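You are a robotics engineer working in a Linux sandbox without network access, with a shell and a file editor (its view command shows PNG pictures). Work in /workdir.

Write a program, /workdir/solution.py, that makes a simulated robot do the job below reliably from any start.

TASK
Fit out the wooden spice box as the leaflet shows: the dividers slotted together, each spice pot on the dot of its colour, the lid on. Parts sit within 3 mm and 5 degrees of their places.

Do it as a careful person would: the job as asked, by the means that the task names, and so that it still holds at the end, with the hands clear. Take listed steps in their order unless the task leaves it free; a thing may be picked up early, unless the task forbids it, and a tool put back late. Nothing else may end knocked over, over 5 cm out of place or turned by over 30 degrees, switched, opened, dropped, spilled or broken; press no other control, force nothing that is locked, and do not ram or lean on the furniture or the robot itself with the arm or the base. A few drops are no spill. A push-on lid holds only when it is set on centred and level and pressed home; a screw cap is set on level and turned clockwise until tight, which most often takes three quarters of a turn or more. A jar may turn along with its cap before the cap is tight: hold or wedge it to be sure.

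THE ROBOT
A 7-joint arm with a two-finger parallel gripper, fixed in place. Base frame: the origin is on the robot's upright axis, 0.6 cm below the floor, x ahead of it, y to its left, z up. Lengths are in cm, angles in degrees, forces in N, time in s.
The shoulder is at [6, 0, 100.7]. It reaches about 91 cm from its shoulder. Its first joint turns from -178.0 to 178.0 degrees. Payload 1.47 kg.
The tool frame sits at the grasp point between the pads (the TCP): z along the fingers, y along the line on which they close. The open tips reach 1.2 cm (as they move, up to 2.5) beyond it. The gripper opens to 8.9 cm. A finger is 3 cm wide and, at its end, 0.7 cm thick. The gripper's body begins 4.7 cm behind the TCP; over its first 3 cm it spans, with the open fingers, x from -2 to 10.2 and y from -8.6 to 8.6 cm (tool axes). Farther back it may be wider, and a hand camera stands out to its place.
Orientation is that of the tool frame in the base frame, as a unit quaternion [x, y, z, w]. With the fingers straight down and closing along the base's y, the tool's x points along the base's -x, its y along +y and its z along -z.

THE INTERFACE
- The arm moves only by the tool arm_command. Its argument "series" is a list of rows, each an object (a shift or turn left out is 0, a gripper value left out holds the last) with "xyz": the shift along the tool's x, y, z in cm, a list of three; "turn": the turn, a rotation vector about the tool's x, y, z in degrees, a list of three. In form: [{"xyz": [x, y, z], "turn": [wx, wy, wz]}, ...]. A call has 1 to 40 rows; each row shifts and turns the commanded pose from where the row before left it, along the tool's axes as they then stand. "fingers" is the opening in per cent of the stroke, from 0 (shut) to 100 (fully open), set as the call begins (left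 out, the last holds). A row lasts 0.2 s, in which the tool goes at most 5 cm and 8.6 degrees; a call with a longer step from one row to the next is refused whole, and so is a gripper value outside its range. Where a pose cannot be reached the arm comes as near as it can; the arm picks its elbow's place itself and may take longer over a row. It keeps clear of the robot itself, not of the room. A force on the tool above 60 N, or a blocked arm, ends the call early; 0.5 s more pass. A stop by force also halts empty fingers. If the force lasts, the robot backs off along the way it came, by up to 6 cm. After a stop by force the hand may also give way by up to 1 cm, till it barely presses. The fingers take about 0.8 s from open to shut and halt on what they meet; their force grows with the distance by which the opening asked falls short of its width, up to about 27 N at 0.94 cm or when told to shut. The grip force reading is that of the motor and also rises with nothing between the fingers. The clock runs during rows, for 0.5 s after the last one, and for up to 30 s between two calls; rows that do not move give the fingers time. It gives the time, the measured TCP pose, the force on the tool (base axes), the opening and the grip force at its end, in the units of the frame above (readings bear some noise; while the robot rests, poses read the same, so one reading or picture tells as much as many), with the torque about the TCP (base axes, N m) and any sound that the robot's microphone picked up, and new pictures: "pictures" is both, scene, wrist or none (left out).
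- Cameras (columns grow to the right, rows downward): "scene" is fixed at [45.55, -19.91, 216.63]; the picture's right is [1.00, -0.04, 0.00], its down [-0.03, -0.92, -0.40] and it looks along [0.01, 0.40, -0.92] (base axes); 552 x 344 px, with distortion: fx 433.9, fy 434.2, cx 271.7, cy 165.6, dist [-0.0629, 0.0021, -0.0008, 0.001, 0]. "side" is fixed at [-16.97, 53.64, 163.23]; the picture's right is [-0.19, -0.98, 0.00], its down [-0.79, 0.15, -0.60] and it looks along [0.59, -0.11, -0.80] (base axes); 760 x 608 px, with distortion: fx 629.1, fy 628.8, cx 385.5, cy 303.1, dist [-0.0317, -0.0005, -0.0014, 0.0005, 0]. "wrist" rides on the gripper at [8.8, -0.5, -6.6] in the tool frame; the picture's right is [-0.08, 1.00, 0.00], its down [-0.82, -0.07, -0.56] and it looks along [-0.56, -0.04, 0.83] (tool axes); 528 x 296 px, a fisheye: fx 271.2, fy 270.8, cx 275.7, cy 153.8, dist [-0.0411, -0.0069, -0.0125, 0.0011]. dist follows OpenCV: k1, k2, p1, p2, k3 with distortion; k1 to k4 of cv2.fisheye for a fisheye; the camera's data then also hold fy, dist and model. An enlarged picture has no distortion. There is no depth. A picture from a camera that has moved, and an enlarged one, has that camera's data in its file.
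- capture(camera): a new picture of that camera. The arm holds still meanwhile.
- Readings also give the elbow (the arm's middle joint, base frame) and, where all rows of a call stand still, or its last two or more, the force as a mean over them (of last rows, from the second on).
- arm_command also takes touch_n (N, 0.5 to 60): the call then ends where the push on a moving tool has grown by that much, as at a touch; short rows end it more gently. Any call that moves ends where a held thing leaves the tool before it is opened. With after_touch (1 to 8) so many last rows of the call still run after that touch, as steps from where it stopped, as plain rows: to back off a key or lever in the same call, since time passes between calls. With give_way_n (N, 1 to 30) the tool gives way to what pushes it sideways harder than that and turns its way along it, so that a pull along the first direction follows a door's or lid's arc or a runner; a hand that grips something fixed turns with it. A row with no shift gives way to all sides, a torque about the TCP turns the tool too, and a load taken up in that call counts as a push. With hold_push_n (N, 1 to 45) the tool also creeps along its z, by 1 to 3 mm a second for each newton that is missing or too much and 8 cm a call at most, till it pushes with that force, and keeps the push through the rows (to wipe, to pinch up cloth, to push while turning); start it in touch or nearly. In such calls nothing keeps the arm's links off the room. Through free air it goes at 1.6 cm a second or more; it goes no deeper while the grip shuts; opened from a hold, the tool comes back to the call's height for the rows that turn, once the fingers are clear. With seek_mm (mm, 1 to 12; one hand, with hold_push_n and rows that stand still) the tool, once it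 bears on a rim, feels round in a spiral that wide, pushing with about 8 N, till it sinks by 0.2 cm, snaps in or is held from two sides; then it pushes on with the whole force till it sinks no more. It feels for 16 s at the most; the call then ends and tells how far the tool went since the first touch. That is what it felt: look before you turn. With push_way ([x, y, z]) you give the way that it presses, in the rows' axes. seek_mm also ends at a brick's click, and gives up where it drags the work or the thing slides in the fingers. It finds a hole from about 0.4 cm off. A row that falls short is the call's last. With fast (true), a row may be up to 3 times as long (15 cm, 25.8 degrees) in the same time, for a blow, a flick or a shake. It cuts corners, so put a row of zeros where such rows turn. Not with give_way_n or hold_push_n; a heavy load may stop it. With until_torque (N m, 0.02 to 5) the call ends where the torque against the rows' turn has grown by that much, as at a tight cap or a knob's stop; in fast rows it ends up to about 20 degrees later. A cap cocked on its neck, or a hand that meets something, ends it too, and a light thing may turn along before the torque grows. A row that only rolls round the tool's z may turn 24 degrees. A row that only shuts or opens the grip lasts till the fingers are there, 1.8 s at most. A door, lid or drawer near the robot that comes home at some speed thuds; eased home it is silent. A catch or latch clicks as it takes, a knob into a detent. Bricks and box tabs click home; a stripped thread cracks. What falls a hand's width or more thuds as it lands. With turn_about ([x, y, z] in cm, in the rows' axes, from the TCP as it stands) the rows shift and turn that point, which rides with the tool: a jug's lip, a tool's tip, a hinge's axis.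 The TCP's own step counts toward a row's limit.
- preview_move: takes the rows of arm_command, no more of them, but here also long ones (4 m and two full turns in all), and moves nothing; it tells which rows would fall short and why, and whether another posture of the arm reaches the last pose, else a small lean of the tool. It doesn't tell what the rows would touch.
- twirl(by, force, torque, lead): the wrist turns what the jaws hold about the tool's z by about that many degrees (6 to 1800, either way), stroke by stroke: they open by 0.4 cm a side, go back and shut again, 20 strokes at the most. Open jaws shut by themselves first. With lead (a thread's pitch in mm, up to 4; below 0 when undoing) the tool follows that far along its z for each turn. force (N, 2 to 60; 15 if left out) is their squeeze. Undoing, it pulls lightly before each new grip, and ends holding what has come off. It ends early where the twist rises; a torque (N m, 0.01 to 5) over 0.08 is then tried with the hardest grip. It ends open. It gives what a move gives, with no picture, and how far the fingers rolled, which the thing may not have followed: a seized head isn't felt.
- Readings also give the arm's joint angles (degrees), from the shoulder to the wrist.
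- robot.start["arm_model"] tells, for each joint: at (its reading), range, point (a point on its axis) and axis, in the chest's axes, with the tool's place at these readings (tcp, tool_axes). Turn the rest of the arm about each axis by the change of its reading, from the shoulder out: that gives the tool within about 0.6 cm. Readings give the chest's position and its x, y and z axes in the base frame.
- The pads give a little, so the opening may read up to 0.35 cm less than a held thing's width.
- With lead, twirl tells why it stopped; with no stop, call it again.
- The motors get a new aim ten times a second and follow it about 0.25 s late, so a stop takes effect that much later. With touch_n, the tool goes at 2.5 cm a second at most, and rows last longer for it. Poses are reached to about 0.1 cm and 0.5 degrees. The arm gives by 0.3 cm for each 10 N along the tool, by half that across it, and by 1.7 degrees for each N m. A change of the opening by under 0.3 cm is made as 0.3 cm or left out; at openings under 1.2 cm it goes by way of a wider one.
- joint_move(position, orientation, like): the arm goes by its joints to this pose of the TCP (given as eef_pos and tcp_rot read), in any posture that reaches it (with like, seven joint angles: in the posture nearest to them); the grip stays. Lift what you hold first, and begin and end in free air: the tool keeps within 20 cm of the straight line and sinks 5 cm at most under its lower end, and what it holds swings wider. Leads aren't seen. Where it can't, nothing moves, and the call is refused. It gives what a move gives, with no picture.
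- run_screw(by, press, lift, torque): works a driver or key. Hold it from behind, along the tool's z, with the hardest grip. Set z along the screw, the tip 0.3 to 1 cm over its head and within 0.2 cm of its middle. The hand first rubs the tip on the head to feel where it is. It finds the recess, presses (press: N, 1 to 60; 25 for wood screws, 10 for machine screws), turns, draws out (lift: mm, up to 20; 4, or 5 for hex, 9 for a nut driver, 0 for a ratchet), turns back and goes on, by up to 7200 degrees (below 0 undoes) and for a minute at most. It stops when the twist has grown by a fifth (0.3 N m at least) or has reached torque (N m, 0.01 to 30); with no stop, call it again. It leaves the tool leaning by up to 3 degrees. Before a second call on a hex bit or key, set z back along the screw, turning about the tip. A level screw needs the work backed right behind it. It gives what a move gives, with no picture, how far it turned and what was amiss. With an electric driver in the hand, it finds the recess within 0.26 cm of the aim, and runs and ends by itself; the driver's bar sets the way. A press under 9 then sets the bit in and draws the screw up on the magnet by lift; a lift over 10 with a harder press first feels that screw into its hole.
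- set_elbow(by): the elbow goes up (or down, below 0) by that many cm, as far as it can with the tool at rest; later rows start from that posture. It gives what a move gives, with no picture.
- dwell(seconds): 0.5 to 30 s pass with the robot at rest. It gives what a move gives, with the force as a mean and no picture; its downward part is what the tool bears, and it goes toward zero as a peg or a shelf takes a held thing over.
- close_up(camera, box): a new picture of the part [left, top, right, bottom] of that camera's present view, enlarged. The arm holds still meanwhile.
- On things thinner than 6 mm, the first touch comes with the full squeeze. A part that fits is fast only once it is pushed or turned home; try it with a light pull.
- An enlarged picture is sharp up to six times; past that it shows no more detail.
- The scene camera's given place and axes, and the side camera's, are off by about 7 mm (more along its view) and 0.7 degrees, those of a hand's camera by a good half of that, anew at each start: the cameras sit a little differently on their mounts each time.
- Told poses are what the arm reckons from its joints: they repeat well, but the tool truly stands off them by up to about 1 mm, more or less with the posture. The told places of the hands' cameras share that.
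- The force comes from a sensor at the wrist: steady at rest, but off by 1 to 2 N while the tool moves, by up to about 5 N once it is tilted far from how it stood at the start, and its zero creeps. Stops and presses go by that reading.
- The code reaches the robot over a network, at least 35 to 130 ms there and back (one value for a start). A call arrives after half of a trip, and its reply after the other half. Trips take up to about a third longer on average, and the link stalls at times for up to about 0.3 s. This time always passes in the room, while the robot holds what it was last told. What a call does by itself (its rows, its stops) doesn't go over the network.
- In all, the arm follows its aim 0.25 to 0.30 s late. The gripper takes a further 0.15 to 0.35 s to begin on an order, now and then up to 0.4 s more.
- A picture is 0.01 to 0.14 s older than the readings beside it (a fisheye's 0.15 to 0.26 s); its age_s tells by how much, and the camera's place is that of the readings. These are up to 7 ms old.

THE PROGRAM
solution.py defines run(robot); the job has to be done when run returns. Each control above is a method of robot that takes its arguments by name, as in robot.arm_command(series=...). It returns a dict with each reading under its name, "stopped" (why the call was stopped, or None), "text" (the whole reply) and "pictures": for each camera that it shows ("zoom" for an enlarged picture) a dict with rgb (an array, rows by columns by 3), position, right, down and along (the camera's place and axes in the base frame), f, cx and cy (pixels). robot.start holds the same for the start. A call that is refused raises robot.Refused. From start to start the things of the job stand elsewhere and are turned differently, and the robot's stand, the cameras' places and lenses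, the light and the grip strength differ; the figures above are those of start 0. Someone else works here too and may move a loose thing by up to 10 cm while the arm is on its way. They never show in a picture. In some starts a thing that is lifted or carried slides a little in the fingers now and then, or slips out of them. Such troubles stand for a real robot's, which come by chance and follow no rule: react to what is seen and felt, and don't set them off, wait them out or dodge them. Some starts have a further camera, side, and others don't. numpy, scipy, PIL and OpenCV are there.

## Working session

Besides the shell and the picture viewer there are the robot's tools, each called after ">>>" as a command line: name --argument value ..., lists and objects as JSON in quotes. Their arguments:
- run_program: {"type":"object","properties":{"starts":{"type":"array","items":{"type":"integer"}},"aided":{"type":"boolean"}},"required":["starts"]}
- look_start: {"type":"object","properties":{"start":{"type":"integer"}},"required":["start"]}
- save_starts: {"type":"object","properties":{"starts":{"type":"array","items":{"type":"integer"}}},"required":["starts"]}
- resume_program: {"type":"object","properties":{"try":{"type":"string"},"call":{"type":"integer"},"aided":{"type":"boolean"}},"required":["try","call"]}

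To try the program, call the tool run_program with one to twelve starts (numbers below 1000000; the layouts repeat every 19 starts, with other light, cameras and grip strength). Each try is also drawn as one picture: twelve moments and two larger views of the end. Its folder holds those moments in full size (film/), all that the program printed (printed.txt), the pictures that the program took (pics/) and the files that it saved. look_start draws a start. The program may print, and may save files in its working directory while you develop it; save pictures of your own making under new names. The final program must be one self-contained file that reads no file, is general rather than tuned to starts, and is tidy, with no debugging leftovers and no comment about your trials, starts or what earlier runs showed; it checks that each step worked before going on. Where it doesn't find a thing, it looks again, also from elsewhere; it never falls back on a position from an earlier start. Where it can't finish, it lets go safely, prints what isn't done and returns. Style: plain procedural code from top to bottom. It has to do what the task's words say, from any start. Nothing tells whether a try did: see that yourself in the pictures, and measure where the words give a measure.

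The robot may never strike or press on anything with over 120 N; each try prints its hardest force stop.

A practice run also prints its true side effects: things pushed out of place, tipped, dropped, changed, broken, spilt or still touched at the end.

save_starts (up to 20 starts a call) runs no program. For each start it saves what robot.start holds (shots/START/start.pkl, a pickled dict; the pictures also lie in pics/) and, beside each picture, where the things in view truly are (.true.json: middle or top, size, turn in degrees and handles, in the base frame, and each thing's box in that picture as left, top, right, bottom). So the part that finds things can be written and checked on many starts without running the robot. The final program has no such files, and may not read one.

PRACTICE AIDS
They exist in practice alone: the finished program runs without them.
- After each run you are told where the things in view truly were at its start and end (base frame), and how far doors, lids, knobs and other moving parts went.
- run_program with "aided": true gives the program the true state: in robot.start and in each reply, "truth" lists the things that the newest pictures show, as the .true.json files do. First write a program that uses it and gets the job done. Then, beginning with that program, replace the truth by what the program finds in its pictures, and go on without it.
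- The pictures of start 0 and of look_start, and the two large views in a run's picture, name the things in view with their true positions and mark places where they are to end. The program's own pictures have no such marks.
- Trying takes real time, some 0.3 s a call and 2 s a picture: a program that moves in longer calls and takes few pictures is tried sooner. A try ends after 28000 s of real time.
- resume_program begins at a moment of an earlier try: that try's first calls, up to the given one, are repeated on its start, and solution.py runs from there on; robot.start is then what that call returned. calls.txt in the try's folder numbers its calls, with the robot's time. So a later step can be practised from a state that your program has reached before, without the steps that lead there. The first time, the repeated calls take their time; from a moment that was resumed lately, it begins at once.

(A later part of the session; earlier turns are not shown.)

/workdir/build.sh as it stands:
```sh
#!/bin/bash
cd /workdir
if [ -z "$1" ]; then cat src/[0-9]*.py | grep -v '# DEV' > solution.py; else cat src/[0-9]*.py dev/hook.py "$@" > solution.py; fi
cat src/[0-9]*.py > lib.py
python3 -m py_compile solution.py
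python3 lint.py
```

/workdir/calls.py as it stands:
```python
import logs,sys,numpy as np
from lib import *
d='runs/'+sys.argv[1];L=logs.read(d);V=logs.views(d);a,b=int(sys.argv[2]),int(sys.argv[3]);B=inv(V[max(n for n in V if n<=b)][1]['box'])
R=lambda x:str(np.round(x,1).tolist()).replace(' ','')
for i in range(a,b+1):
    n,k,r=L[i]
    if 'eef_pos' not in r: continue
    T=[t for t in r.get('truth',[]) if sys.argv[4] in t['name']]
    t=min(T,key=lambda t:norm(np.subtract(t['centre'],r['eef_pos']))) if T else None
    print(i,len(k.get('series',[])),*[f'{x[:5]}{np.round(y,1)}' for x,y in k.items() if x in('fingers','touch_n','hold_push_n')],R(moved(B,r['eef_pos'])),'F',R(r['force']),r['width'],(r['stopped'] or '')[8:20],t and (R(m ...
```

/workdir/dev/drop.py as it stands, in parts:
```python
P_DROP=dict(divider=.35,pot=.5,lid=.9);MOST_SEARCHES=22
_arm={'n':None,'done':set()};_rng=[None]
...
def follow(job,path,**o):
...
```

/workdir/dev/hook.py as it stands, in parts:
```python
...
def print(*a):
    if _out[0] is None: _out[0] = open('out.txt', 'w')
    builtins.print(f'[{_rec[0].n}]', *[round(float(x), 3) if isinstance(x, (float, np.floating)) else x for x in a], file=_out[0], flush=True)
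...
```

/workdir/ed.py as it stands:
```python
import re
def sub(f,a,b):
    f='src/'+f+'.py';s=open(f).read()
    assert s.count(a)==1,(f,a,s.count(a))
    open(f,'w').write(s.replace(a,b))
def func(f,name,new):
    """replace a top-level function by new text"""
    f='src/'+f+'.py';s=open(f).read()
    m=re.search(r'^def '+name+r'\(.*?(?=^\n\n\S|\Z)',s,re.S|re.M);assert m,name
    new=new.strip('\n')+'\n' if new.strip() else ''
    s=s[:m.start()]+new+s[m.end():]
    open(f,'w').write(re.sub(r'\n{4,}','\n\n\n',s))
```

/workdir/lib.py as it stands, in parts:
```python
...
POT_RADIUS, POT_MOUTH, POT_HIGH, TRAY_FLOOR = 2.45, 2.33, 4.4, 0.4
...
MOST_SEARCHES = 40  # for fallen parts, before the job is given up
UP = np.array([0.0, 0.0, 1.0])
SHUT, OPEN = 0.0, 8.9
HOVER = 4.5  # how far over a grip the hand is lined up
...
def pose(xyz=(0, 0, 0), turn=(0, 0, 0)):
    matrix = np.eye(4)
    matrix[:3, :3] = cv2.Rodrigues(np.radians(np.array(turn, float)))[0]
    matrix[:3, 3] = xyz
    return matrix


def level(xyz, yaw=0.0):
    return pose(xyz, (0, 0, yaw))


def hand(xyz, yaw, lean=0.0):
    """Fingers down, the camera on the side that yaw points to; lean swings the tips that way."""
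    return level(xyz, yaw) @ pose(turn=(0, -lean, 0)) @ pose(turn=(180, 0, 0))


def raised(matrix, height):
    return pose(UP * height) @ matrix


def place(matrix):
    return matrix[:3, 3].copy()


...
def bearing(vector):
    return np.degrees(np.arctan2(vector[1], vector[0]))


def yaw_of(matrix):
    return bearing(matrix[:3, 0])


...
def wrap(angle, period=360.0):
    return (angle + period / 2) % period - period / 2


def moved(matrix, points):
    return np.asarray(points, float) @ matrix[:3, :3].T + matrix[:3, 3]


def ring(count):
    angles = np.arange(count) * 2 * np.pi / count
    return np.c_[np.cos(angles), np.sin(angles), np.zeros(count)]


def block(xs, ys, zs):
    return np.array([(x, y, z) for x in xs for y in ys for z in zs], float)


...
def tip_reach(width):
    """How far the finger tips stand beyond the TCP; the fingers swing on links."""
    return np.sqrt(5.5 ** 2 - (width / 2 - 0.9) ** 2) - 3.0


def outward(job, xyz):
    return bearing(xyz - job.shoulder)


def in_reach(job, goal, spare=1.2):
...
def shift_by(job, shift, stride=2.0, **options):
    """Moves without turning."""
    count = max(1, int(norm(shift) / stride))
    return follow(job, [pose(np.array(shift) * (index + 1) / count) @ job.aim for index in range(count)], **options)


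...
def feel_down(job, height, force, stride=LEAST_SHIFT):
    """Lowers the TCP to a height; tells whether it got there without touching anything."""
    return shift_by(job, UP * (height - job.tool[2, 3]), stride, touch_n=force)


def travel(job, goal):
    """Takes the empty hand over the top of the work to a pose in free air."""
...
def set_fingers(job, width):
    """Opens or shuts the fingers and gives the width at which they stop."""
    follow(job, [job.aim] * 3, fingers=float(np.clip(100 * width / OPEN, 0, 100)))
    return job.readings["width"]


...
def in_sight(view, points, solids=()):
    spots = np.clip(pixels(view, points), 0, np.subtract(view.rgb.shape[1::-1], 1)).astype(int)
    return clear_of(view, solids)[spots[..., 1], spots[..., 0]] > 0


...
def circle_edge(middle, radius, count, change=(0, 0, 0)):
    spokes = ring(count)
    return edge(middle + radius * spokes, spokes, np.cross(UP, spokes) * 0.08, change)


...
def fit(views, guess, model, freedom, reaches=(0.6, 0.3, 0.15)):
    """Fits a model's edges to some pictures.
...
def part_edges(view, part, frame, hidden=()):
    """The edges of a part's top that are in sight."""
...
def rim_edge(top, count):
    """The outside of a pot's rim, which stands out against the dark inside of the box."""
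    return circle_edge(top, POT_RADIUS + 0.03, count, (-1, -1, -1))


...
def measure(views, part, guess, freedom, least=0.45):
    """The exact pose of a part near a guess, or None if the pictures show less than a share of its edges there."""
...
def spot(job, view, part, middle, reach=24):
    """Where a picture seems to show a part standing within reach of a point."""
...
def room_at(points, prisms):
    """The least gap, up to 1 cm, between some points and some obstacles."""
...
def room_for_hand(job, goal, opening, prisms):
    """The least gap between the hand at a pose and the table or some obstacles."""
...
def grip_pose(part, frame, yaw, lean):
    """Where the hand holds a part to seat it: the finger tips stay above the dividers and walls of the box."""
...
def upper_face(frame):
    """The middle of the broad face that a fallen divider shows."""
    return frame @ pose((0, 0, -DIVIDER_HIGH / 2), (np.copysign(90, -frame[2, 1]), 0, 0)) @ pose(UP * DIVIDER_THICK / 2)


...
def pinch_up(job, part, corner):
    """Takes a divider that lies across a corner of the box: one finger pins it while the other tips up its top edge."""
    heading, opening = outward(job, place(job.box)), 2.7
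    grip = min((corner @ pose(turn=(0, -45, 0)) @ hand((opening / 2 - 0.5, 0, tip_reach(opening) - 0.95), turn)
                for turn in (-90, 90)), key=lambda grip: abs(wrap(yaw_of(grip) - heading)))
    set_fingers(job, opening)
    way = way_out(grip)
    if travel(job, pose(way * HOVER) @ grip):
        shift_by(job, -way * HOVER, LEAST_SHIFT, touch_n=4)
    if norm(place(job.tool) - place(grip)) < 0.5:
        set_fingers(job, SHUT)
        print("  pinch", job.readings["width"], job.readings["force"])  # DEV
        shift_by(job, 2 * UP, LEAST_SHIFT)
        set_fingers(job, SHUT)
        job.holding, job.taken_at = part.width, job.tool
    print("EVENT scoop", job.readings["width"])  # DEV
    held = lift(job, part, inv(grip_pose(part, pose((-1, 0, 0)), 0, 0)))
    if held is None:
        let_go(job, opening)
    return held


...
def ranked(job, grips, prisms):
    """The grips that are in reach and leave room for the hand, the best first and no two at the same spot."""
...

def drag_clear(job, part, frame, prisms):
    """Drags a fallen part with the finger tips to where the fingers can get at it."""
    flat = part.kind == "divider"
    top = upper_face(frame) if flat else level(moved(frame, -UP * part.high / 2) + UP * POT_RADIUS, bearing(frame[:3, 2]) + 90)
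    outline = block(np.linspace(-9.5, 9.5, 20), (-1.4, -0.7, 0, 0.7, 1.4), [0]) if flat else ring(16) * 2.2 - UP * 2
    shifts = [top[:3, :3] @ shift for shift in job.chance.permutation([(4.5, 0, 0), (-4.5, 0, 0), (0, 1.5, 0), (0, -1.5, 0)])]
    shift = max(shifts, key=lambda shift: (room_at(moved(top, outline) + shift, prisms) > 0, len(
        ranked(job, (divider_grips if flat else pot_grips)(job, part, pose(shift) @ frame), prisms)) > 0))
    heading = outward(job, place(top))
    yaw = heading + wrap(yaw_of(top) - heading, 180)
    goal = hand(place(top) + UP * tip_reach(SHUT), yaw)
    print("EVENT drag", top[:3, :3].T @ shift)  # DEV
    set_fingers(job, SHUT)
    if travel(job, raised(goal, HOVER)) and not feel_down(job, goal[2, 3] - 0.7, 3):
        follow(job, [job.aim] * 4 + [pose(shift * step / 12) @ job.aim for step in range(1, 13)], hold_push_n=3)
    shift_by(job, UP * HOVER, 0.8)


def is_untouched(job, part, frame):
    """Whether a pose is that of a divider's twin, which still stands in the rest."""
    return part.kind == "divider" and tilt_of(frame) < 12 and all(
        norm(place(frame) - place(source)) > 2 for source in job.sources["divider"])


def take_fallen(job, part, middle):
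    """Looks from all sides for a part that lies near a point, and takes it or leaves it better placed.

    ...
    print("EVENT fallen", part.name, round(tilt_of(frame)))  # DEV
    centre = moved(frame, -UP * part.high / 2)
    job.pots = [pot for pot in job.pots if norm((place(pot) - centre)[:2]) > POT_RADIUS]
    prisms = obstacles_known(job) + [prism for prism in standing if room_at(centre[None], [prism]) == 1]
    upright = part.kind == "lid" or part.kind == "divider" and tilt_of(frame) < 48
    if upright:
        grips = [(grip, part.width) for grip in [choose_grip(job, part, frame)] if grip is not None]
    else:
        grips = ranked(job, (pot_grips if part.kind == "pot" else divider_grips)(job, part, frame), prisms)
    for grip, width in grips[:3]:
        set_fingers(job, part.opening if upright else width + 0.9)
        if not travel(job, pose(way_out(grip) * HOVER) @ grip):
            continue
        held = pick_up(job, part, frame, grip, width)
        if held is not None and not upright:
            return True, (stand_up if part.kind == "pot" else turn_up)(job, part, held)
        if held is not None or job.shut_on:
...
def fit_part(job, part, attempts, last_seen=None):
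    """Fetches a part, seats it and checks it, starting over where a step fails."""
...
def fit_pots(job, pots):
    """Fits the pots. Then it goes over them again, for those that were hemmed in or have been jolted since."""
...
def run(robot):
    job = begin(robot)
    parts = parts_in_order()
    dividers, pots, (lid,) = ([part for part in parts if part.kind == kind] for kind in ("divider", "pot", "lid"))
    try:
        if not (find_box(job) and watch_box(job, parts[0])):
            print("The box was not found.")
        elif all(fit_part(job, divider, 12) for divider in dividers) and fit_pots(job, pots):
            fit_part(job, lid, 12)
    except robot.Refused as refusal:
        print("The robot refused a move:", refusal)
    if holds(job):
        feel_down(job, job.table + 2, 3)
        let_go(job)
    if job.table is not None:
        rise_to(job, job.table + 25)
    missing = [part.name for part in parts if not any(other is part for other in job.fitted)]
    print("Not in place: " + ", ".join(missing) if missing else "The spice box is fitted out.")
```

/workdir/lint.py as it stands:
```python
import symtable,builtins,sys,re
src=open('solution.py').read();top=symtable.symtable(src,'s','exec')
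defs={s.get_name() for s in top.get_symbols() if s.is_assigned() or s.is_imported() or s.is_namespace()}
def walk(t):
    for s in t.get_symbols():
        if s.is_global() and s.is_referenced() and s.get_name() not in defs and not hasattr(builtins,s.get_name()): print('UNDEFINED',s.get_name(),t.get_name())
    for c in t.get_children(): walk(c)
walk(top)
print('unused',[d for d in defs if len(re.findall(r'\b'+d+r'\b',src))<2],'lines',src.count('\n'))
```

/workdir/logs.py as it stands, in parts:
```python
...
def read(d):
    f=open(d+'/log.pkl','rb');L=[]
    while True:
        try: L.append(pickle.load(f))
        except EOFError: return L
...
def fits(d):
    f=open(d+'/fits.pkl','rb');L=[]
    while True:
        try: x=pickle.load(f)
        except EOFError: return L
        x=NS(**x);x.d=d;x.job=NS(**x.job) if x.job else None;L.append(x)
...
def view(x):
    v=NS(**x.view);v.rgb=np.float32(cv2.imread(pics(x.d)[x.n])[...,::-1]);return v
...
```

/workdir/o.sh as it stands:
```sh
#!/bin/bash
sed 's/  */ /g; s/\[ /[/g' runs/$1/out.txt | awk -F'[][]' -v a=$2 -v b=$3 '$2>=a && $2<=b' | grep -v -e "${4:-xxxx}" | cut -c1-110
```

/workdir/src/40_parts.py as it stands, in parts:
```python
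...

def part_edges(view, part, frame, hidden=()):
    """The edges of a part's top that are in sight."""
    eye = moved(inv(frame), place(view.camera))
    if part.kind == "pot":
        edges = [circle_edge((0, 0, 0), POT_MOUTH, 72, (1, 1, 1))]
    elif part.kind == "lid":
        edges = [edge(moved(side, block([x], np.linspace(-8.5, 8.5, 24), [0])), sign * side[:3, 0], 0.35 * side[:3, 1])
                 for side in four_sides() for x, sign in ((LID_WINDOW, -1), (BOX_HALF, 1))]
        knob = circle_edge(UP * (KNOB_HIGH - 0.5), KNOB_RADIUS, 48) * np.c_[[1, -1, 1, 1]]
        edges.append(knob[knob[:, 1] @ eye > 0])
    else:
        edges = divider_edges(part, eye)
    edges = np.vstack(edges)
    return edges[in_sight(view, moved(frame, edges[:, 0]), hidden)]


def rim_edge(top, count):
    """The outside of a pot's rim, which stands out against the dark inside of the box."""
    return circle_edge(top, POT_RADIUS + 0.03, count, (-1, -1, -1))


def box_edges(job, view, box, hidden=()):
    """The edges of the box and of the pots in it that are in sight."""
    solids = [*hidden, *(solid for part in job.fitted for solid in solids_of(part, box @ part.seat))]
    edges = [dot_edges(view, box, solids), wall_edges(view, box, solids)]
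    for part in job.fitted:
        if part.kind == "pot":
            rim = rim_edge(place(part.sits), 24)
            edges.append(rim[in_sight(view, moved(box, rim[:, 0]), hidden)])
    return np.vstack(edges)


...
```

View /workdir/pics/m.png

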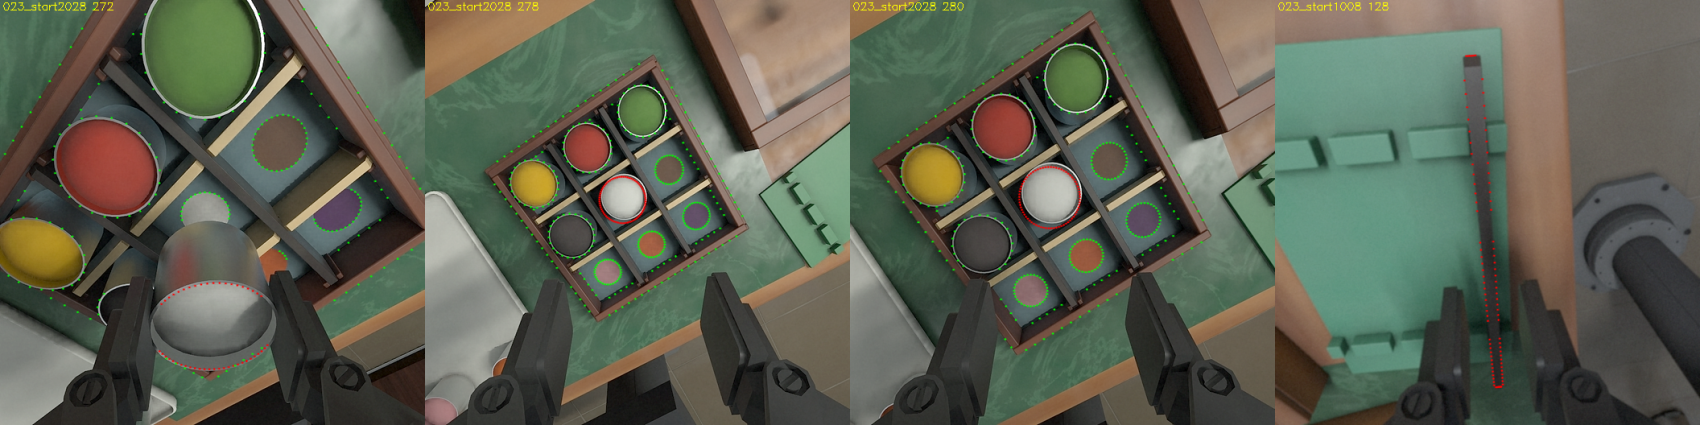

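```bash
cd /workdir; cat > t15.py <<'EOF'
from t11 import *
import lib,io,contextlib
def model(k):
    def f(view,part,frame,hidden=()):
        inner=circle_edge((0,0,0),POT_MOUTH,72,(1,1,1));outer=rim_edge((0,0,0),72);eye=moved(inv(frame),place(view.camera))
        near=inner[:,1]@eye>0
        e={'in':inner,'both':np.vstack([inner,outer]),'out':outer,'nearout':np.vstack([inner,outer[near]]),'swap':np.vstack([inner[~near],outer[near]])}[k]
        return e[in_sight(view,moved(frame,e[:,0]),hidden)]
    return f
R={}
for d in sorted(glob.glob('runs/01[689]_*')+glob.glob('runs/023_*')):
    X={};L=logs.read(d)
    for x in logs.fits(d):
        if x.part and x.part.colour in('white','pink','yellow') and x.by=='look_in_hand': X.setdefault(x.part.colour,x)
    for x in X.values():
        T=[t for t in L[x.n][2].get('truth',[]) if t['name'].startswith(x.part.colour+' spice')]
        if not T or T[0]['tilt']>1: continue
        v=logs.view(x)
        for k in ('in','both','out','nearout','swap'):
            lib.part_edges=model(k)
            for sl in (0,.5):
              with contextlib.redirect_stdout(io.StringIO()): F=lib.measure([v],x.part,x.guess@pose((sl,0,sl/2)),x.freedom,.2)
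              s=fit([v],F,lambda v,f:lib.part_edges(v,x.part,f),x.freedom,(.12,))[1][0]
              R.setdefault((x.part.colour,k),[]).append((norm((place(F)-T[0]['centre'])[:2]),s))
for k,r in R.items(): r=np.array(r);print(k,len(r),np.percentile(r[:,0],(50,80,90,95,100)),np.percentile(r[:,1],(0,5,50)))
EOF
time python3 t15.py
```

```text
('yellow', 'in') 52 [0.09 0.12 0.15 0.16 0.21] [0.94 0.98 1.  ]
('yellow', 'both') 52 [0.07 0.14 0.15 0.17 0.17] [0.84 0.86 0.98]
('yellow', 'out') 52 [0.11 0.17 0.19 0.21 0.23] [0.68 0.78 0.96]
('yellow', 'nearout') 52 [0.07 0.13 0.15 0.16 0.18] [0.95 0.96 1.  ]
('yellow', 'swap') 52 [0.08 0.13 0.17 0.19 0.2 ] [0.92 0.95 1.  ]
('white', 'in') 54 [0.08 0.13 0.19 0.33 0.68] [0.6  0.65 0.88]
('white', 'both') 54 [0.08 0.13 0.16 0.18 0.75] [0.64 0.7  0.94]
('white', 'out') 54 [0.11 0.16 0.19 0.21 0.63] [0.73 0.79 1.  ]
('white', 'nearout') 54 [0.08 0.13 0.14 0.21 0.7 ] [0.58 0.6  0.92]
('white', 'swap') 54 [0.09 0.13 0.15 0.25 0.93] [0.68 0.73 1.  ]
('pink', 'in') 56 [0.07 0.11 0.13 0.17 0.17] [0.73 0.76 0.98]
('pink', 'both') 56 [0.06 0.13 0.16 0.18 0.24] [0.78 0.79 0.98]
('pink', 'out') 56 [0.11 0.17 0.23 0.27 0.34] [0.67 0.8  0.97]
('pink', 'nearout') 56 [0.05 0.11 0.15 0.18 0.23] [0.73 0.75 0.99]
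('pink', 'swap') 56 [0.07 0.13 0.2  0.26 0.41] [0.77 0.87 1.  ]
real	0m40.806s
user	0m40.658s
sys	0m0.268s
```

```bash
cd /workdir; cat > /tmp/e.py <<'EOF'
from ed import *
sub('40_parts','''        edges = [circle_edge((0, 0, 0), POT_MOUTH, 72, (1, 1, 1))]
''','''        edges = [circle_edge((0, 0, 0), POT_MOUTH, 72, (1, 1, 1))]
        if norm(place(frame) - place(view.tool)) < 3:  # in the hand, over the box
            edges.append(rim_edge((0, 0, 0), 72))
''')
s=open('src/40_parts.py').read()
i=s.index('def rim_edge');j=s.index('def box_edges');r=s[i:j];s=s[:i]+s[j:];s=s.replace('def part_edges',r+'def part_edges');open('src/40_parts.py','w').write(s)
sub('60_recover','''    grip = min((corner @ pose(turn=(0, -45, 0)) @ hand((opening / 2 - 0.5, 0, tip_reach(opening) - 0.95), turn)
                for turn in (-90, 90)), key=lambda grip: abs(wrap(yaw_of(grip) - heading)))
''','''    slant = corner @ pose(turn=(0, -45, 0)) @ pose((opening / 2 - 0.5, 0, tip_reach(opening) - 0.95))
    grip = min((slant @ hand((0, side, 0), 90 * side) for side in (-1, 1)),
               key=lambda grip: abs(wrap(yaw_of(grip) - heading)))
''')
sub('60_recover','inv(grip_pose(part, pose((-1, 0, 0)), 0, 0))','inv(hand((1, 0, 1.3), 0))')
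sub('80_begin','fit_part(job, divider, 12)','fit_part(job, divider, 20)')
EOF
PYTHONPATH=. python3 /tmp/e.py; python3 logs.py 023_start2027 45 73 101 129 157 185; for n in 57 85 113 141; do python3 calls.py 023_start2027 $((n+3)) $((n+6)) 'pale d' | cut -c1-120; done; ./o.sh 023_start2027 57 57
```

```text
60 6 [25.9,-15.9,8.3] F [0.6,-0.2,0.1] 0.0  ('[25.9,-15.9,1.0]', 90, 132.0)
61 17 touch3 [26.0,-15.9,3.8] F [0.3,0.1,0.5] 0.0 in row 17: t ('[26.0,-15.9,1.0]', 90, 132.0)
62 16 hold_3 [25.7,-17.2,3.8] F [1.3,0.6,3.3] 0.0  ('[25.7,-17.1,1.0]', 90, 132.0)
63 5 [25.7,-17.4,8.0] F [0.3,-0.3,-0.1] 0.0  ('[25.8,-17.2,1.0]', 90, 132.0)
88 6 [25.7,-17.2,8.2] F [0.1,-0.2,0.1] 0.0  ('[25.8,-17.2,1.0]', 90, 132.0)
89 17 touch3 [25.7,-17.2,3.8] F [0.2,-0.5,0.4] 0.0 in row 17: t ('[25.6,-17.2,1.0]', 90, 132.0)
90 16 hold_3 [25.5,-18.5,3.8] F [1.0,0.4,2.4] 0.0  ('[25.5,-18.5,1.0]', 90, 132.0)
91 5 [25.5,-18.7,8.1] F [-0.3,-0.4,-0.4] 0.0  ('[25.5,-18.5,1.0]', 90, 132.0)
116 6 [25.5,-18.4,8.3] F [0.0,-0.4,-0.4] 0.0  ('[25.5,-18.5,1.0]', 90, 132.0)
117 17 touch3 [25.5,-18.4,3.8] F [0.2,-0.3,0.5] 0.0 in row 17: t ('[25.5,-18.5,1.0]', 90, 132.0)
118 16 hold_3 [25.3,-19.8,3.8] F [0.5,0.4,2.8] 0.0  ('[25.4,-19.8,1.0]', 90, 132.0)
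119 5 [25.3,-19.8,8.2] F [0.1,-0.5,-0.3] 0.0  ('[25.3,-19.9,1.0]', 90, 132.0)
144 6 [25.2,-19.9,8.3] F [0.2,-0.3,0.0] 0.0  ('[25.3,-19.9,1.0]', 90, 132.0)
145 17 touch3 [25.2,-19.9,3.8] F [0.2,-0.1,0.4] 0.0 in row 16: t ('[25.3,-19.9,1.0]', 90, 132.0)
146 16 hold_3 [21.1,-19.3,3.8] F [0.8,-1.0,3.2] 0.0  ('[21.1,-19.3,1.0]', 90, 132.0)
147 5 [20.8,-19.3,8.1] F [0.2,-0.4,0.0] 0.0  ('[21.1,-19.3,1.0]', 90, 132.0)
[57] dividers [0.85, 0.56, 0.43]
[57] dividers [0.7, 0.65, 0.59]
[57] pots 0 []
[57] fallen 30.2/6.0/0.9t93 18.8/5.7/1.0t22 17.4/3.0/-0.1t0 14.7/5.0/0.9t165
[57] EVENT fallen back pale divider 93
[57] EVENT drag [-0. 1.5 -0. ]
```

View /workdir/pics/m.png

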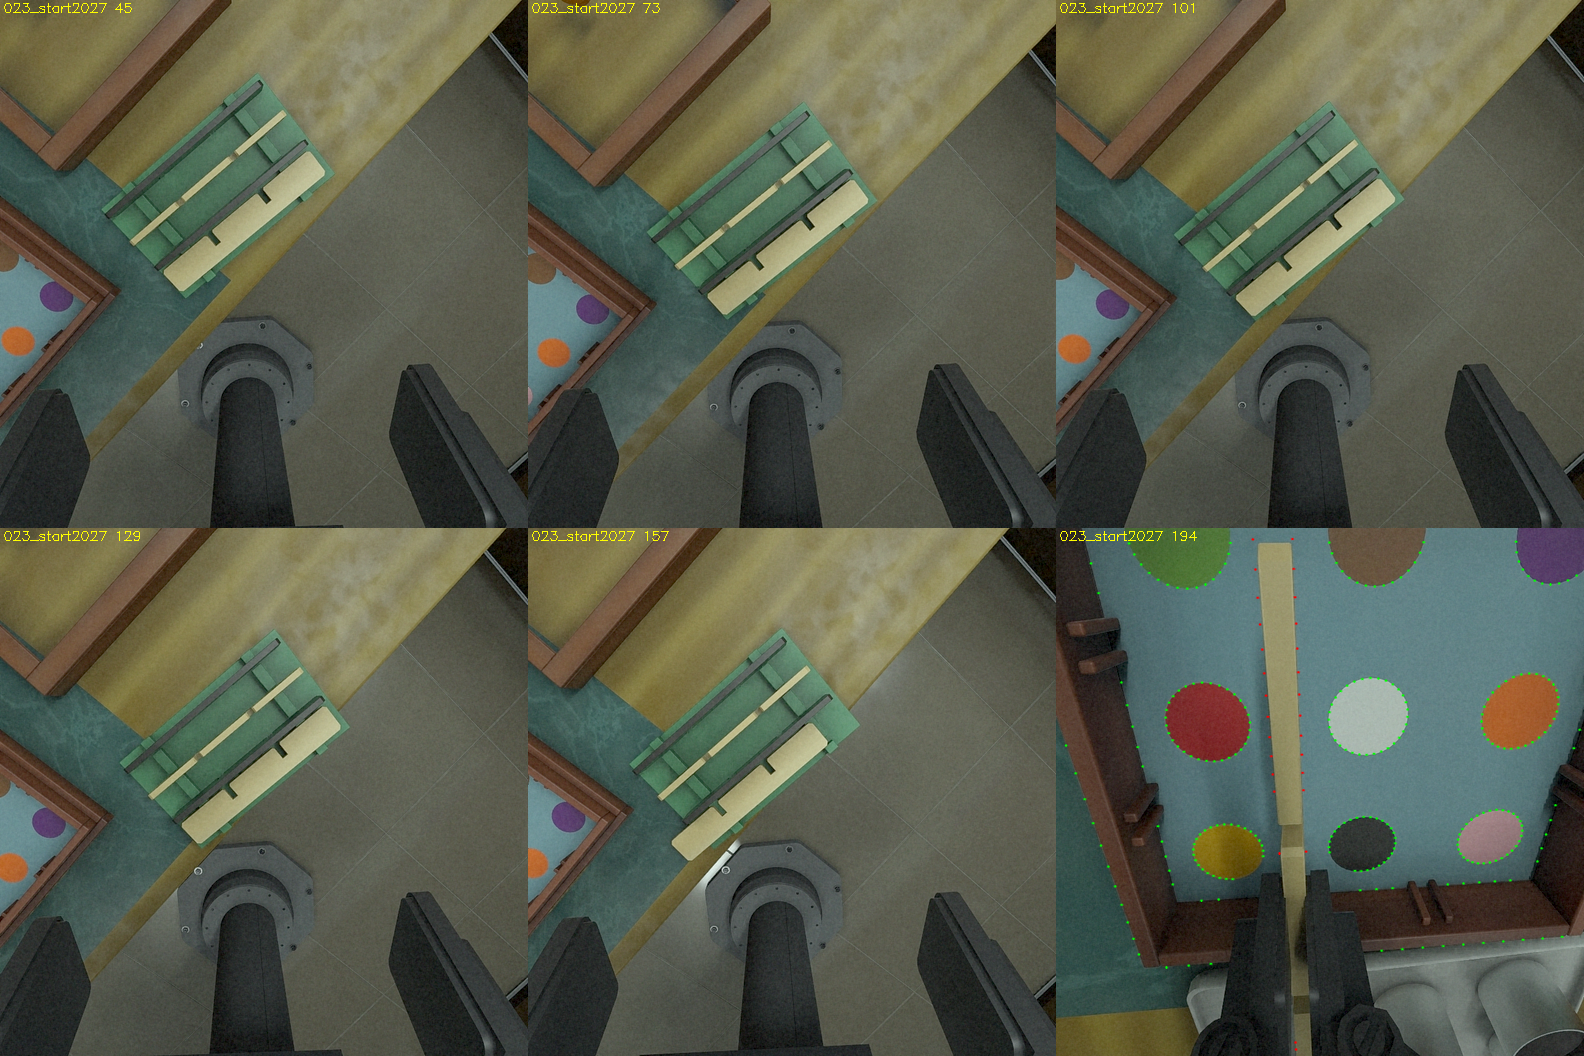

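```bash
cd /workdir; cat > /tmp/e.py <<'EOF'
from ed import *
func('60_recover','drag_clear','''
def drag_clear(job, part, frame, prisms):
    """Drags a fallen part with the finger tips to where the fingers can get at it.

    A divider goes lengthwise if there is room; crosswise it may catch in the rest and take that along.
    """
    def merit(step):
        shift = top[:3, :3] @ step
        return (room_at(moved(top, outline) + shift, prisms) > 0, part.kind == "divider" and step[0] != 0,
                len(fallen_grips(job, part, pose(shift) @ frame, prisms)) > 0)

    if part.kind == "divider":
        top, outline = upper_face(frame), block(np.linspace(-9.5, 9.5, 20), (-0.8, 0, 0.8), [0])
    else:
        top = level(moved(frame, -UP * part.high / 2) + UP * POT_RADIUS, bearing(frame[:3, 2]) + 90)
        outline = ring(16) * 2.2 - UP * 2
    steps = job.chance.permutation([(4.5, 0, 0), (-4.5, 0, 0), (0, 1.5, 0), (0, -1.5, 0)])
    shift = top[:3, :3] @ max(steps, key=merit)
    heading = outward(job, place(top))
    goal = hand(place(top) + UP * tip_reach(SHUT), heading + wrap(yaw_of(top) - heading, 180))
    print("EVENT drag", top[:3, :3].T @ shift)  # DEV
    set_fingers(job, SHUT)
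    if travel(job, raised(goal, HOVER)) and not feel_down(job, goal[2, 3] - 0.7, 3):
        follow(job, [job.aim] * 4 + [pose(shift * index / 12) @ job.aim for index in range(1, 13)], hold_push_n=3)
    shift_by(job, UP * HOVER, 0.8)
''')
func('60_recover','ranked','''
def fallen_grips(job, part, frame, prisms):
    """The grips that are in reach and leave room for the hand, the best first and no two at the same spot."""
    grips = (pot_grips if part.kind == "pot" else divider_grips)(job, part, frame)
    rooms = [room_for_hand(job, grip, width + 0.9, prisms) for _, grip, width in grips]
    kept = []
    for room, (_, grip, width) in sorted(zip(rooms, grips), key=lambda entry: entry[1][0] - 40 * min(entry[0], 0.6)):
        if (room > -0.1 and all(in_reach(job, raised(grip, up), 0.6) for up in (0, 10))
                and all(norm((grip - other)[:3, 1::2]) > 1.3 for other, _ in kept)):
            kept.append((grip, width))
    return kept
''')
sub('60_recover','''grips = ranked(job, (pot_grips if part.kind == "pot" else divider_grips)(job, part, frame), prisms)''','grips = fallen_grips(job, part, frame, prisms)')
EOF
PYTHONPATH=. python3 /tmp/e.py
python3 - <<'EOF'
s=open('/workdir/dev/drop.py').read()
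s=s.replace("P_DROP=dict(divider=.35,pot=.5,lid=.9);MOST_SEARCHES=22","P_DROP=dict(divider=.6,pot=.5,lid=.9);MOST_SEARCHES=14\ndef fit_pots(job,pots): return False")
open('/workdir/dev/div.py','w').write(s)
EOF
./build.sh dev/div.py
```

```text
unused ['_views'] lines 1648
```

>>> run_program --starts '[3002,3003,3004,3005,3006,3007]' --aided true

```text
start 3002: the program ran to its end; ended at 479 s after 226 calls; force stops 0; side effects: none; picture: runs/024_start3002/film.png
truly, at the start (base frame, cm): wooden spice box middle [53.1, 39.1, 76.6], turned -45.0 degrees; pale divider middle [60.5, 6.8, 76.7], turned 128.0 degrees; dark divider middle [63.2, 8.9, 76.7], turned 128.0 degrees; pale divider middle [68.5, 13.1, 76.7], turned -52.0 degrees; dark divider middle [65.9, 11.0, 76.7], turned -52.0 degrees; yellow spice pot middle [29.9, 56.9, 77.2], turned 14.0 degrees; red spice pot middle [41.7, 55.5, 77.2], turned -169.0 degrees; green spice pot middle [33.7, 62.2, 77.2], turned -30.0 degrees; black spice pot middle [31.7, 41.9, 77.2], turned 106.0 degrees; white spice pot middle [17.1, 53.3, 77.2], turned -47.0 degrees; brown spice pot middle [37.3, 51.3, 77.2], turned 62.0 degrees; pink spice pot middle [24.9, 61.4, 77.2], turned 107.0 degrees; orange spice pot middle [28.2, 67.7, 77.2], turned 132.0 degrees; purple spice pot middle [25.8, 48.8, 77.2], turned 49.0 degrees; spice box lid middle [84.2, 25.5, 77.9], turned -35.0 degrees; white parts tray middle [30.0, 55.8, 75.3], turned -39.0 degrees
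truly, at the end (base frame, cm): wooden spice box middle [53.1, 39.2, 76.6], turned -45.0 degrees; pale divider middle [50.8, 36.8, 76.9], turned 135.0 degrees; dark divider middle [50.8, 41.6, 76.9], turned 45.0 degrees; pale divider middle [55.5, 41.6, 76.9], turned -45.0 degrees; dark divider middle [55.6, 36.8, 76.9], turned 45.0 degrees; yellow spice pot middle [29.9, 56.9, 77.2], turned 14.0 degrees; red spice pot middle [41.7, 55.5, 77.2], turned -169.0 degrees; green spice pot middle [33.7, 62.2, 77.2], turned -30.0 degrees; black spice pot middle [31.7, 41.9, 77.2], turned 106.0 degrees; white spice pot middle [17.1, 53.3, 77.2], turned -47.0 degrees; brown spice pot middle [37.3, 51.3, 77.2], turned 62.0 degrees; pink spice pot middle [24.9, 61.4, 77.2], turned 107.0 degrees; orange spice pot middle [28.2, 67.7, 77.2], turned 132.0 degrees; purple spice pot middle [25.8, 48.8, 77.2], turned 49.0 degrees; spice box lid middle [84.2, 25.5, 77.9], turned -35.0 degrees; white parts tray middle [30.0, 55.8, 75.3], turned -39.0 degrees

start 3003: the program ran to its end; ended at 2119 s after 1020 calls; force stops 0; side effects: none; picture: runs/024_start3003/film.png
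truly, at the start (base frame, cm): wooden spice box middle [62.0, 21.6, 76.5], turned -37.0 degrees; pale divider middle [71.2, -7.3, 76.6], turned 127.0 degrees; dark divider middle [68.5, -9.3, 76.6], turned 127.0 degrees; pale divider middle [74.0, -5.3, 76.6], turned 127.0 degrees; dark divider middle [76.7, -3.2, 76.6], turned 127.0 degrees; yellow spice pot middle [39.4, 38.9, 77.2], turned -175.0 degrees; red spice pot middle [45.1, 33.5, 77.2], turned 61.0 degrees; green spice pot middle [46.8, 45.2, 77.2], turned 26.0 degrees; black spice pot middle [32.4, 37.4, 77.2], turned -8.0 degrees; white spice pot middle [39.8, 55.0, 77.2], turned -96.0 degrees; brown spice pot middle [33.4, 44.6, 77.2], turned 98.0 degrees; pink spice pot middle [37.2, 30.2, 77.2], turned 136.0 degrees; orange spice pot middle [50.7, 38.3, 77.2], turned -29.0 degrees; purple spice pot middle [26.1, 42.1, 77.2], turned -151.0 degrees; spice box lid middle [88.9, 9.3, 77.8], turned -40.0 degrees; white parts tray middle [39.6, 41.3, 75.2], turned -46.0 degrees
truly, at the end (base frame, cm): wooden spice box middle [62.2, 21.8, 76.5], turned -37.0 degrees; pale divider middle [60.1, 19.2, 76.8], turned 143.0 degrees; dark divider middle [62.7, 11.9, 78.8], turned -148.0 degrees; pale divider middle [64.2, 24.4, 76.8], turned 143.0 degrees; dark divider middle [59.5, 23.8, 76.8], turned 53.0 degrees; yellow spice pot middle [39.4, 38.9, 77.2], turned -175.0 degrees; red spice pot middle [45.1, 33.5, 77.2], turned 61.0 degrees; green spice pot middle [46.8, 45.2, 77.2], turned 26.0 degrees; black spice pot middle [32.4, 37.4, 77.2], turned -8.0 degrees; white spice pot middle [39.8, 55.0, 77.2], turned -96.0 degrees; brown spice pot middle [33.4, 44.6, 77.2], turned 98.0 degrees; pink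 spice pot middle [37.2, 30.2, 77.2], turned 136.0 degrees; orange spice pot middle [50.7, 38.3, 77.2], turned -29.0 degrees; purple spice pot middle [26.1, 42.1, 77.2], turned -151.0 degrees; spice box lid middle [88.9, 9.3, 77.8], turned -40.0 degrees; white parts tray middle [39.6, 41.3, 75.2], turned -46.0 degrees

start 3004: the program ran to its end; ended at 2302 s after 1012 calls; force stops 0; side effects: none; picture: runs/024_start3004/film.png
truly, at the start (base frame, cm): wooden spice box middle [56.6, 19.5, 77.0], turned -42.0 degrees; pale divider middle [69.4, -11.8, 77.1], turned 139.0 degrees; dark divider middle [67.2, -14.4, 77.1], turned 139.0 degrees; pale divider middle [71.6, -9.3, 77.1], turned 139.0 degrees; dark divider middle [73.9, -6.7, 77.1], turned 139.0 degrees; yellow spice pot middle [19.7, 32.6, 77.6], turned 48.0 degrees; red spice pot middle [34.9, 43.1, 77.6], turned 65.0 degrees; green spice pot middle [33.0, 24.5, 77.6], turned 148.0 degrees; black spice pot middle [27.0, 30.8, 77.6], turned -42.0 degrees; white spice pot middle [42.3, 37.6, 77.6], turned 106.0 degrees; brown spice pot middle [35.7, 30.7, 77.6], turned -3.0 degrees; pink spice pot middle [32.0, 35.5, 77.6], turned 156.0 degrees; orange spice pot middle [28.1, 44.2, 77.6], turned 90.0 degrees; purple spice pot middle [23.4, 37.6, 77.6], turned 62.0 degrees; spice box lid middle [86.0, 8.9, 78.2], turned -27.0 degrees; white parts tray middle [30.5, 35.7, 75.7], turned -33.0 degrees
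truly, at the end (base frame, cm): wooden spice box middle [56.9, 20.6, 77.0], turned -42.0 degrees; pale divider middle [54.6, 18.1, 77.3], turned -42.0 degrees; dark divider middle [54.4, 22.7, 77.3], turned 48.0 degrees; pale divider middle [59.2, 23.0, 77.3], turned -42.0 degrees; dark divider middle [56.5, 30.8, 79.3], turned -177.0 degrees; yellow spice pot middle [19.7, 32.6, 77.6], turned 48.0 degrees; red spice pot middle [34.9, 43.1, 77.6], turned 65.0 degrees; green spice pot middle [33.0, 24.5, 77.6], turned 148.0 degrees; black spice pot middle [27.0, 30.8, 77.6], turned -42.0 degrees; white spice pot middle [42.3, 37.6, 77.6], turned 106.0 degrees; brown spice pot middle [35.7, 30.7, 77.6], turned -3.0 degrees; pink spice pot middle [32.0, 35.5, 77.6], turned 156.0 degrees; orange spice pot middle [28.1, 44.2, 77.6], turned 90.0 degrees; purple spice pot middle [23.4, 37.6, 77.6], turned 62.0 degrees; spice box lid middle [86.0, 8.9, 78.2], turned -27.0 degrees; divider rest middle [70.5, -10.6, 75.8], turned -41.0 degrees

start 3005: the program ran to its end; ended at 466 s after 228 calls; force stops 0; side effects: none; picture: runs/024_start3005/film.png
truly, at the start (base frame, cm): wooden spice box middle [47.5, 26.4, 76.8], turned -47.0 degrees; pale divider middle [64.5, -0.6, 76.9], turned 135.0 degrees; dark divider middle [57.3, -7.9, 76.9], turned -45.0 degrees; pale divider middle [62.1, -3.0, 76.9], turned 135.0 degrees; dark divider middle [59.7, -5.4, 76.9], turned -45.0 degrees; yellow spice pot middle [26.2, 57.0, 77.4], turned -164.0 degrees; red spice pot middle [13.3, 44.0, 77.4], turned -6.0 degrees; green spice pot middle [18.1, 50.6, 77.4], turned 137.0 degrees; black spice pot middle [18.2, 39.9, 77.4], turned 21.0 degrees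; white spice pot middle [30.5, 40.8, 77.4], turned 85.0 degrees; brown spice pot middle [25.1, 37.5, 77.4], turned -40.0 degrees; pink spice pot middle [23.4, 47.1, 77.4], turned -156.0 degrees; orange spice pot middle [29.2, 51.5, 77.4], turned 64.0 degrees; purple spice pot middle [34.3, 46.6, 77.4], turned 128.0 degrees; spice box lid middle [74.4, 14.8, 78.0], turned -51.0 degrees; divider rest middle [60.9, -4.2, 75.6], turned -45.0 degrees
truly, at the end (base frame, cm): wooden spice box middle [47.5, 26.4, 76.8], turned -47.0 degrees; pale divider middle [45.0, 24.1, 77.1], turned 133.0 degrees; dark divider middle [45.2, 28.9, 77.1], turned -137.0 degrees; pale divider middle [49.9, 28.8, 77.1], turned 133.0 degrees; dark divider middle [49.8, 24.0, 77.1], turned 43.0 degrees; yellow spice pot middle [26.2, 57.0, 77.4], turned -164.0 degrees; red spice pot middle [13.3, 44.0, 77.4], turned -6.0 degrees; green spice pot middle [18.1, 50.6, 77.4], turned 137.0 degrees; black spice pot middle [18.2, 39.9, 77.4], turned 21.0 degrees; white spice pot middle [30.5, 40.8, 77.4], turned 85.0 degrees; brown spice pot middle [25.1, 37.5, 77.4], turned -40.0 degrees; pink spice pot middle [23.4, 47.1, 77.4], turned -156.0 degrees; orange spice pot middle [29.2, 51.5, 77.4], turned 64.0 degrees; purple spice pot middle [34.3, 46.6, 77.4], turned 128.0 degrees; spice box lid middle [74.4, 14.8, 78.0], turned -51.0 degrees; white parts tray middle [24.5, 46.7, 75.4], turned -41.0 degrees

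start 3006: the program ran to its end; ended at 2044 s after 925 calls; force stops 0; side effects: none; picture: runs/024_start3006/film.png
truly, at the start (base frame, cm): wooden spice box middle [57.2, 19.9, 75.5], turned -46.0 degrees; pale divider middle [71.5, -8.1, 75.6], turned 143.0 degrees; dark divider middle [69.4, -10.8, 75.6], turned 143.0 degrees; pale divider middle [73.6, -5.4, 75.6], turned 143.0 degrees; dark divider middle [67.4, -13.5, 75.6], turned 143.0 degrees; yellow spice pot middle [22.2, 44.2, 76.1], turned -37.0 degrees; red spice pot middle [25.6, 30.0, 76.1], turned -96.0 degrees; green spice pot middle [17.5, 37.1, 76.1], turned 18.0 degrees; black spice pot middle [41.7, 39.2, 76.1], turned 26.0 degrees; white spice pot middle [31.3, 36.4, 76.1], turned -126.0 degrees; brown spice pot middle [36.7, 32.5, 76.1], turned -109.0 degrees; pink spice pot middle [35.5, 42.8, 76.1], turned -180.0 degrees; orange spice pot middle [31.8, 28.5, 76.1], turned -96.0 degrees; purple spice pot middle [30.9, 48.9, 76.1], turned 42.0 degrees; spice box lid middle [82.2, 9.3, 76.8], turned -40.0 degrees; white parts tray middle [30.3, 38.0, 74.2], turned -33.0 degrees
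truly, at the end (base frame, cm): wooden spice box middle [57.1, 19.8, 75.5], turned -47.0 degrees; pale divider middle [59.5, 22.1, 75.8], turned -47.0 degrees; dark divider middle [57.3, 30.1, 77.8], turned 179.0 degrees; pale divider middle [54.7, 17.5, 75.8], turned 133.0 degrees; dark divider middle [54.8, 22.2, 75.8], turned -137.0 degrees; yellow spice pot middle [22.2, 44.2, 76.1], turned -37.0 degrees; red spice pot middle [25.6, 30.0, 76.1], turned -96.0 degrees; green spice pot middle [17.5, 37.1, 76.1], turned 18.0 degrees; black spice pot middle [41.7, 39.2, 76.1], turned 26.0 degrees; white spice pot middle [31.3, 36.4, 76.1], turned -126.0 degrees; brown spice pot middle [36.7, 32.5, 76.1], turned -109.0 degrees; pink spice pot middle [35.5, 42.8, 76.1], turned -180.0 degrees; orange spice pot middle [31.8, 28.5, 76.1], turned -96.0 degrees; purple spice pot middle [30.9, 48.9, 76.1], turned 42.0 degrees; spice box lid middle [82.2, 9.3, 76.8], turned -40.0 degrees; white parts tray middle [30.3, 38.0, 74.2], turned -33.0 degrees

start 3007: the program ran to its end; ended at 980 s after 431 calls; force stops 0; side effects: none; picture: runs/024_start3007/film.png
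truly, at the start (base frame, cm): wooden spice box middle [54.6, 26.1, 76.2], turned -49.0 degrees; pale divider middle [57.4, -4.8, 76.3], turned 129.0 degrees; dark divider middle [60.1, -2.7, 76.3], turned 129.0 degrees; pale divider middle [65.3, 1.6, 76.3], turned -51.0 degrees; dark divider middle [62.7, -0.5, 76.3], turned -51.0 degrees; yellow spice pot middle [44.1, 45.5, 76.9], turned 13.0 degrees; red spice pot middle [30.8, 52.5, 76.9], turned -67.0 degrees; green spice pot middle [30.4, 35.8, 76.9], turned 8.0 degrees; black spice pot middle [25.1, 50.2, 76.9], turned -48.0 degrees; white spice pot middle [26.9, 43.0, 76.9], turned -36.0 degrees; brown spice pot middle [41.4, 51.7, 76.9], turned 159.0 degrees; pink spice pot middle [35.8, 48.7, 76.9], turned 119.0 degrees; orange spice pot middle [38.3, 39.7, 76.9], turned 143.0 degrees; purple spice pot middle [35.7, 57.5, 76.9], turned 83.0 degrees; spice box lid middle [81.7, 10.3, 77.5], turned -49.0 degrees; white parts tray middle [34.6, 47.9, 74.9], turned -54.0 degrees
truly, at the end (base frame, cm): wooden spice box middle [54.5, 26.2, 76.2], turned -49.0 degrees; pale divider middle [57.1, 28.4, 76.5], turned 131.0 degrees; dark divider middle [52.3, 28.7, 76.5], turned -139.0 degrees; pale divider middle [52.1, 24.0, 76.5], turned -49.0 degrees; dark divider middle [56.8, 23.6, 76.5], turned 41.0 degrees; yellow spice pot middle [44.1, 45.5, 76.9], turned 13.0 degrees; red spice pot middle [30.8, 52.5, 76.9], turned -67.0 degrees; green spice pot middle [30.4, 35.8, 76.9], turned 8.0 degrees; black spice pot middle [25.1, 50.2, 76.9], turned -48.0 degrees; white spice pot middle [26.9, 43.0, 76.9], turned -36.0 degrees; brown spice pot middle [41.4, 51.7, 76.9], turned 159.0 degrees; pink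 spice pot middle [35.8, 48.7, 76.9], turned 119.0 degrees; orange spice pot middle [38.3, 39.7, 76.9], turned 143.0 degrees; purple spice pot middle [35.7, 57.5, 76.9], turned 83.0 degrees; spice box lid middle [81.7, 10.3, 77.5], turned -49.0 degrees; divider rest middle [61.9, -1.6, 75.0], turned -52.0 degrees
```

```bash
cd /workdir; ./build.sh; python3 score.py 024 | sed "s/ divider//g; s/'//g"
```

```text
unused ['run'] lines 1540
024_start3002 {divider: 0.13, pot: 38.9, lid: 34.06} reach 2 [INJ pale [4.9,0.1,3.4]t13@37, fallen back pale 13@60, INJ dark [5.1,-6.9,3.3]t90@133, fallen left dark 92@155, scoop 0.61@178] [226] Not in place: yellow pot, red pot, green pot
024_start3003 {divider: 6.71, pot: 47.74, lid: 29.57} reach 28 [INJ pale [20.4,-11.2,2.2]t6@37, fallen back pale 180@62, drag [ 4.5 -0.   0. ]@62, fallen back pale 152@87, drag [-4.5  0.   0. ]@87, fallen back pale 159@115, missed back pale@122, fallen back pale 15@142, missed back pale@148, fallen back pale 144@168, missed back pale@174, fallen back pale 40@200, missed back pale@204, fallen back pale 40@225, refused@227, fallen back pale 41@245, missed back pale@249, fallen back pale 39@270, missed back pale@275, fallen back pale 46@297, missed back pale@302, fallen back pale 93@324, scoop 0.6@346, INJ pale [13.4,-14.3,0.5]t87@381, fallen front pale 89@403, scoop 0.6@425, INJ dark [-3.9,-3.8,3.4]t90@464, fallen left dark 93@486, scoop 2.68@504, fallen left dark 87@528, scoop 0.6@550, INJ dark [6.4,-7.6,3.4]t90@585, missed right dark@630, missed right dark@651, missed right dark@672, missed right dark@693, missed right dark@715, missed right dark@736, missed right dark@757, missed right dark@778, missed right dark@802, missed right dark@823, missed right dark@844, missed right dark@865, missed right dark@886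, missed right dark@907, missed right dark@928, missed right dark@945, missed right dark@966, missed right dark@994, missed right dark@1015] [1020] Not in place: right dark, yellow po
024_start3004 {divider: 6.61, pot: 43.06, lid: 31.45} reach 4 [INJ pale [4.3,0.9,2.2]t91@37, fallen back pale 90@60, scoop 0.6@83, INJ pale [-3.6,-1.4,2.1]t88@120, fallen front pale 88@143, scoop 0.6@166, INJ dark [-0.6,-6.5,3.3]t90@199, fallen left dark 87@221, scoop 0.6@243, missed right dark@272, fallen right dark 89@293, scoop 2.68@312, fallen right dark 94@337, scoop 2.68@355, fallen right dark 95@379, scoop 2.68@397, fallen right dark 94@422, scoop 2.68@440, fallen right dark 96@464, scoop 2.68@482, fallen right dark 94@507, scoop 2.68@525, fallen right dark 96@550, scoop 2.68@568, fallen right dark 95@592, scoop 2.68@610, fallen right dark 89@635, scoop 2.68@653, fallen right dark 86@677, scoop 2.68@696, fallen right dark 94@716, scoop 2.68@734, missed right dark@765, missed right dark@786, missed right dark@830, missed right dark@871, missed right dark@908] [1012] Not in place: right dark, yellow po
024_start3005 {divider: 0.13, pot: 45.97, lid: 29.39} reach 0 [INJ dark [20.6,-10.9,0.6]t95@96, fallen left dark 97@118, scoop 0.59@141, INJ dark [3.3,-3.1,3.8]t7@174, fallen right dark 8@197] [228] Not in place: yellow pot, red pot, green pot
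024_start3006 {divider: 6.67, pot: 52.1, lid: 27.3} reach 2 [INJ pale [15.5,-2.9,2.7]t61@37, fallen back pale 60@60, scoop 0.59@84, INJ dark [20.6,-11.6,0.7]t86@179, fallen right dark 86@201, scoop 2.64@220, fallen right dark 94@245, scoop 2.67@263, fallen right dark 94@287, scoop 2.67@305, fallen right dark 88@329, scoop 2.67@348, fallen right dark 93@374, scoop 2.67@392, fallen right dark 91@416, scoop 2.67@434, fallen right dark 91@459, scoop 2.67@477, fallen right dark 91@501, scoop 2.67@519, fallen right dark 91@544, scoop 2.67@562, fallen right dark 89@586, scoop 2.67@604, fallen right dark 90@629, scoop 2.67@647, fallen right dark 90@671, scoop 2.67@689, fallen right dark 91@714, scoop 2.67@732, missed right dark@760, missed right dark@782, missed right dark@867, missed right dark@882, missed right dark@897, missed right dark@920] [925] Not in place: right dark, yellow pot
024_start3007 {divider: 0.13, pot: 44.6, lid: 31.59} reach 0 [INJ pale [4.8,-6.4,2.4]t89@65, fallen front pale 92@88, drop front pale@94, missed front pale@94, fallen front pale 92@119, scoop 0.61@141, INJ dark [13.2,-11.4,-0.5]t90@174, fallen left dark 97@196, missed left dark@201, missed left dark@209, missed left dark@217, drag [ 4.5  0.  -0. ]@219, fallen left dark 89@248, missed left dark@253, missed left dark@261, drag [-4.5  0.   0. ]@263, fallen left dark 93@293, missed left dark@298, missed left dark@306, missed left dark@314, drag [-4.5  0.   0. ]@316, fallen left dark 88@345, missed left dark@350, missed left dark@358, scoop 0.61@383] [431] Not in place: yellow pot, red pot, green pot
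```

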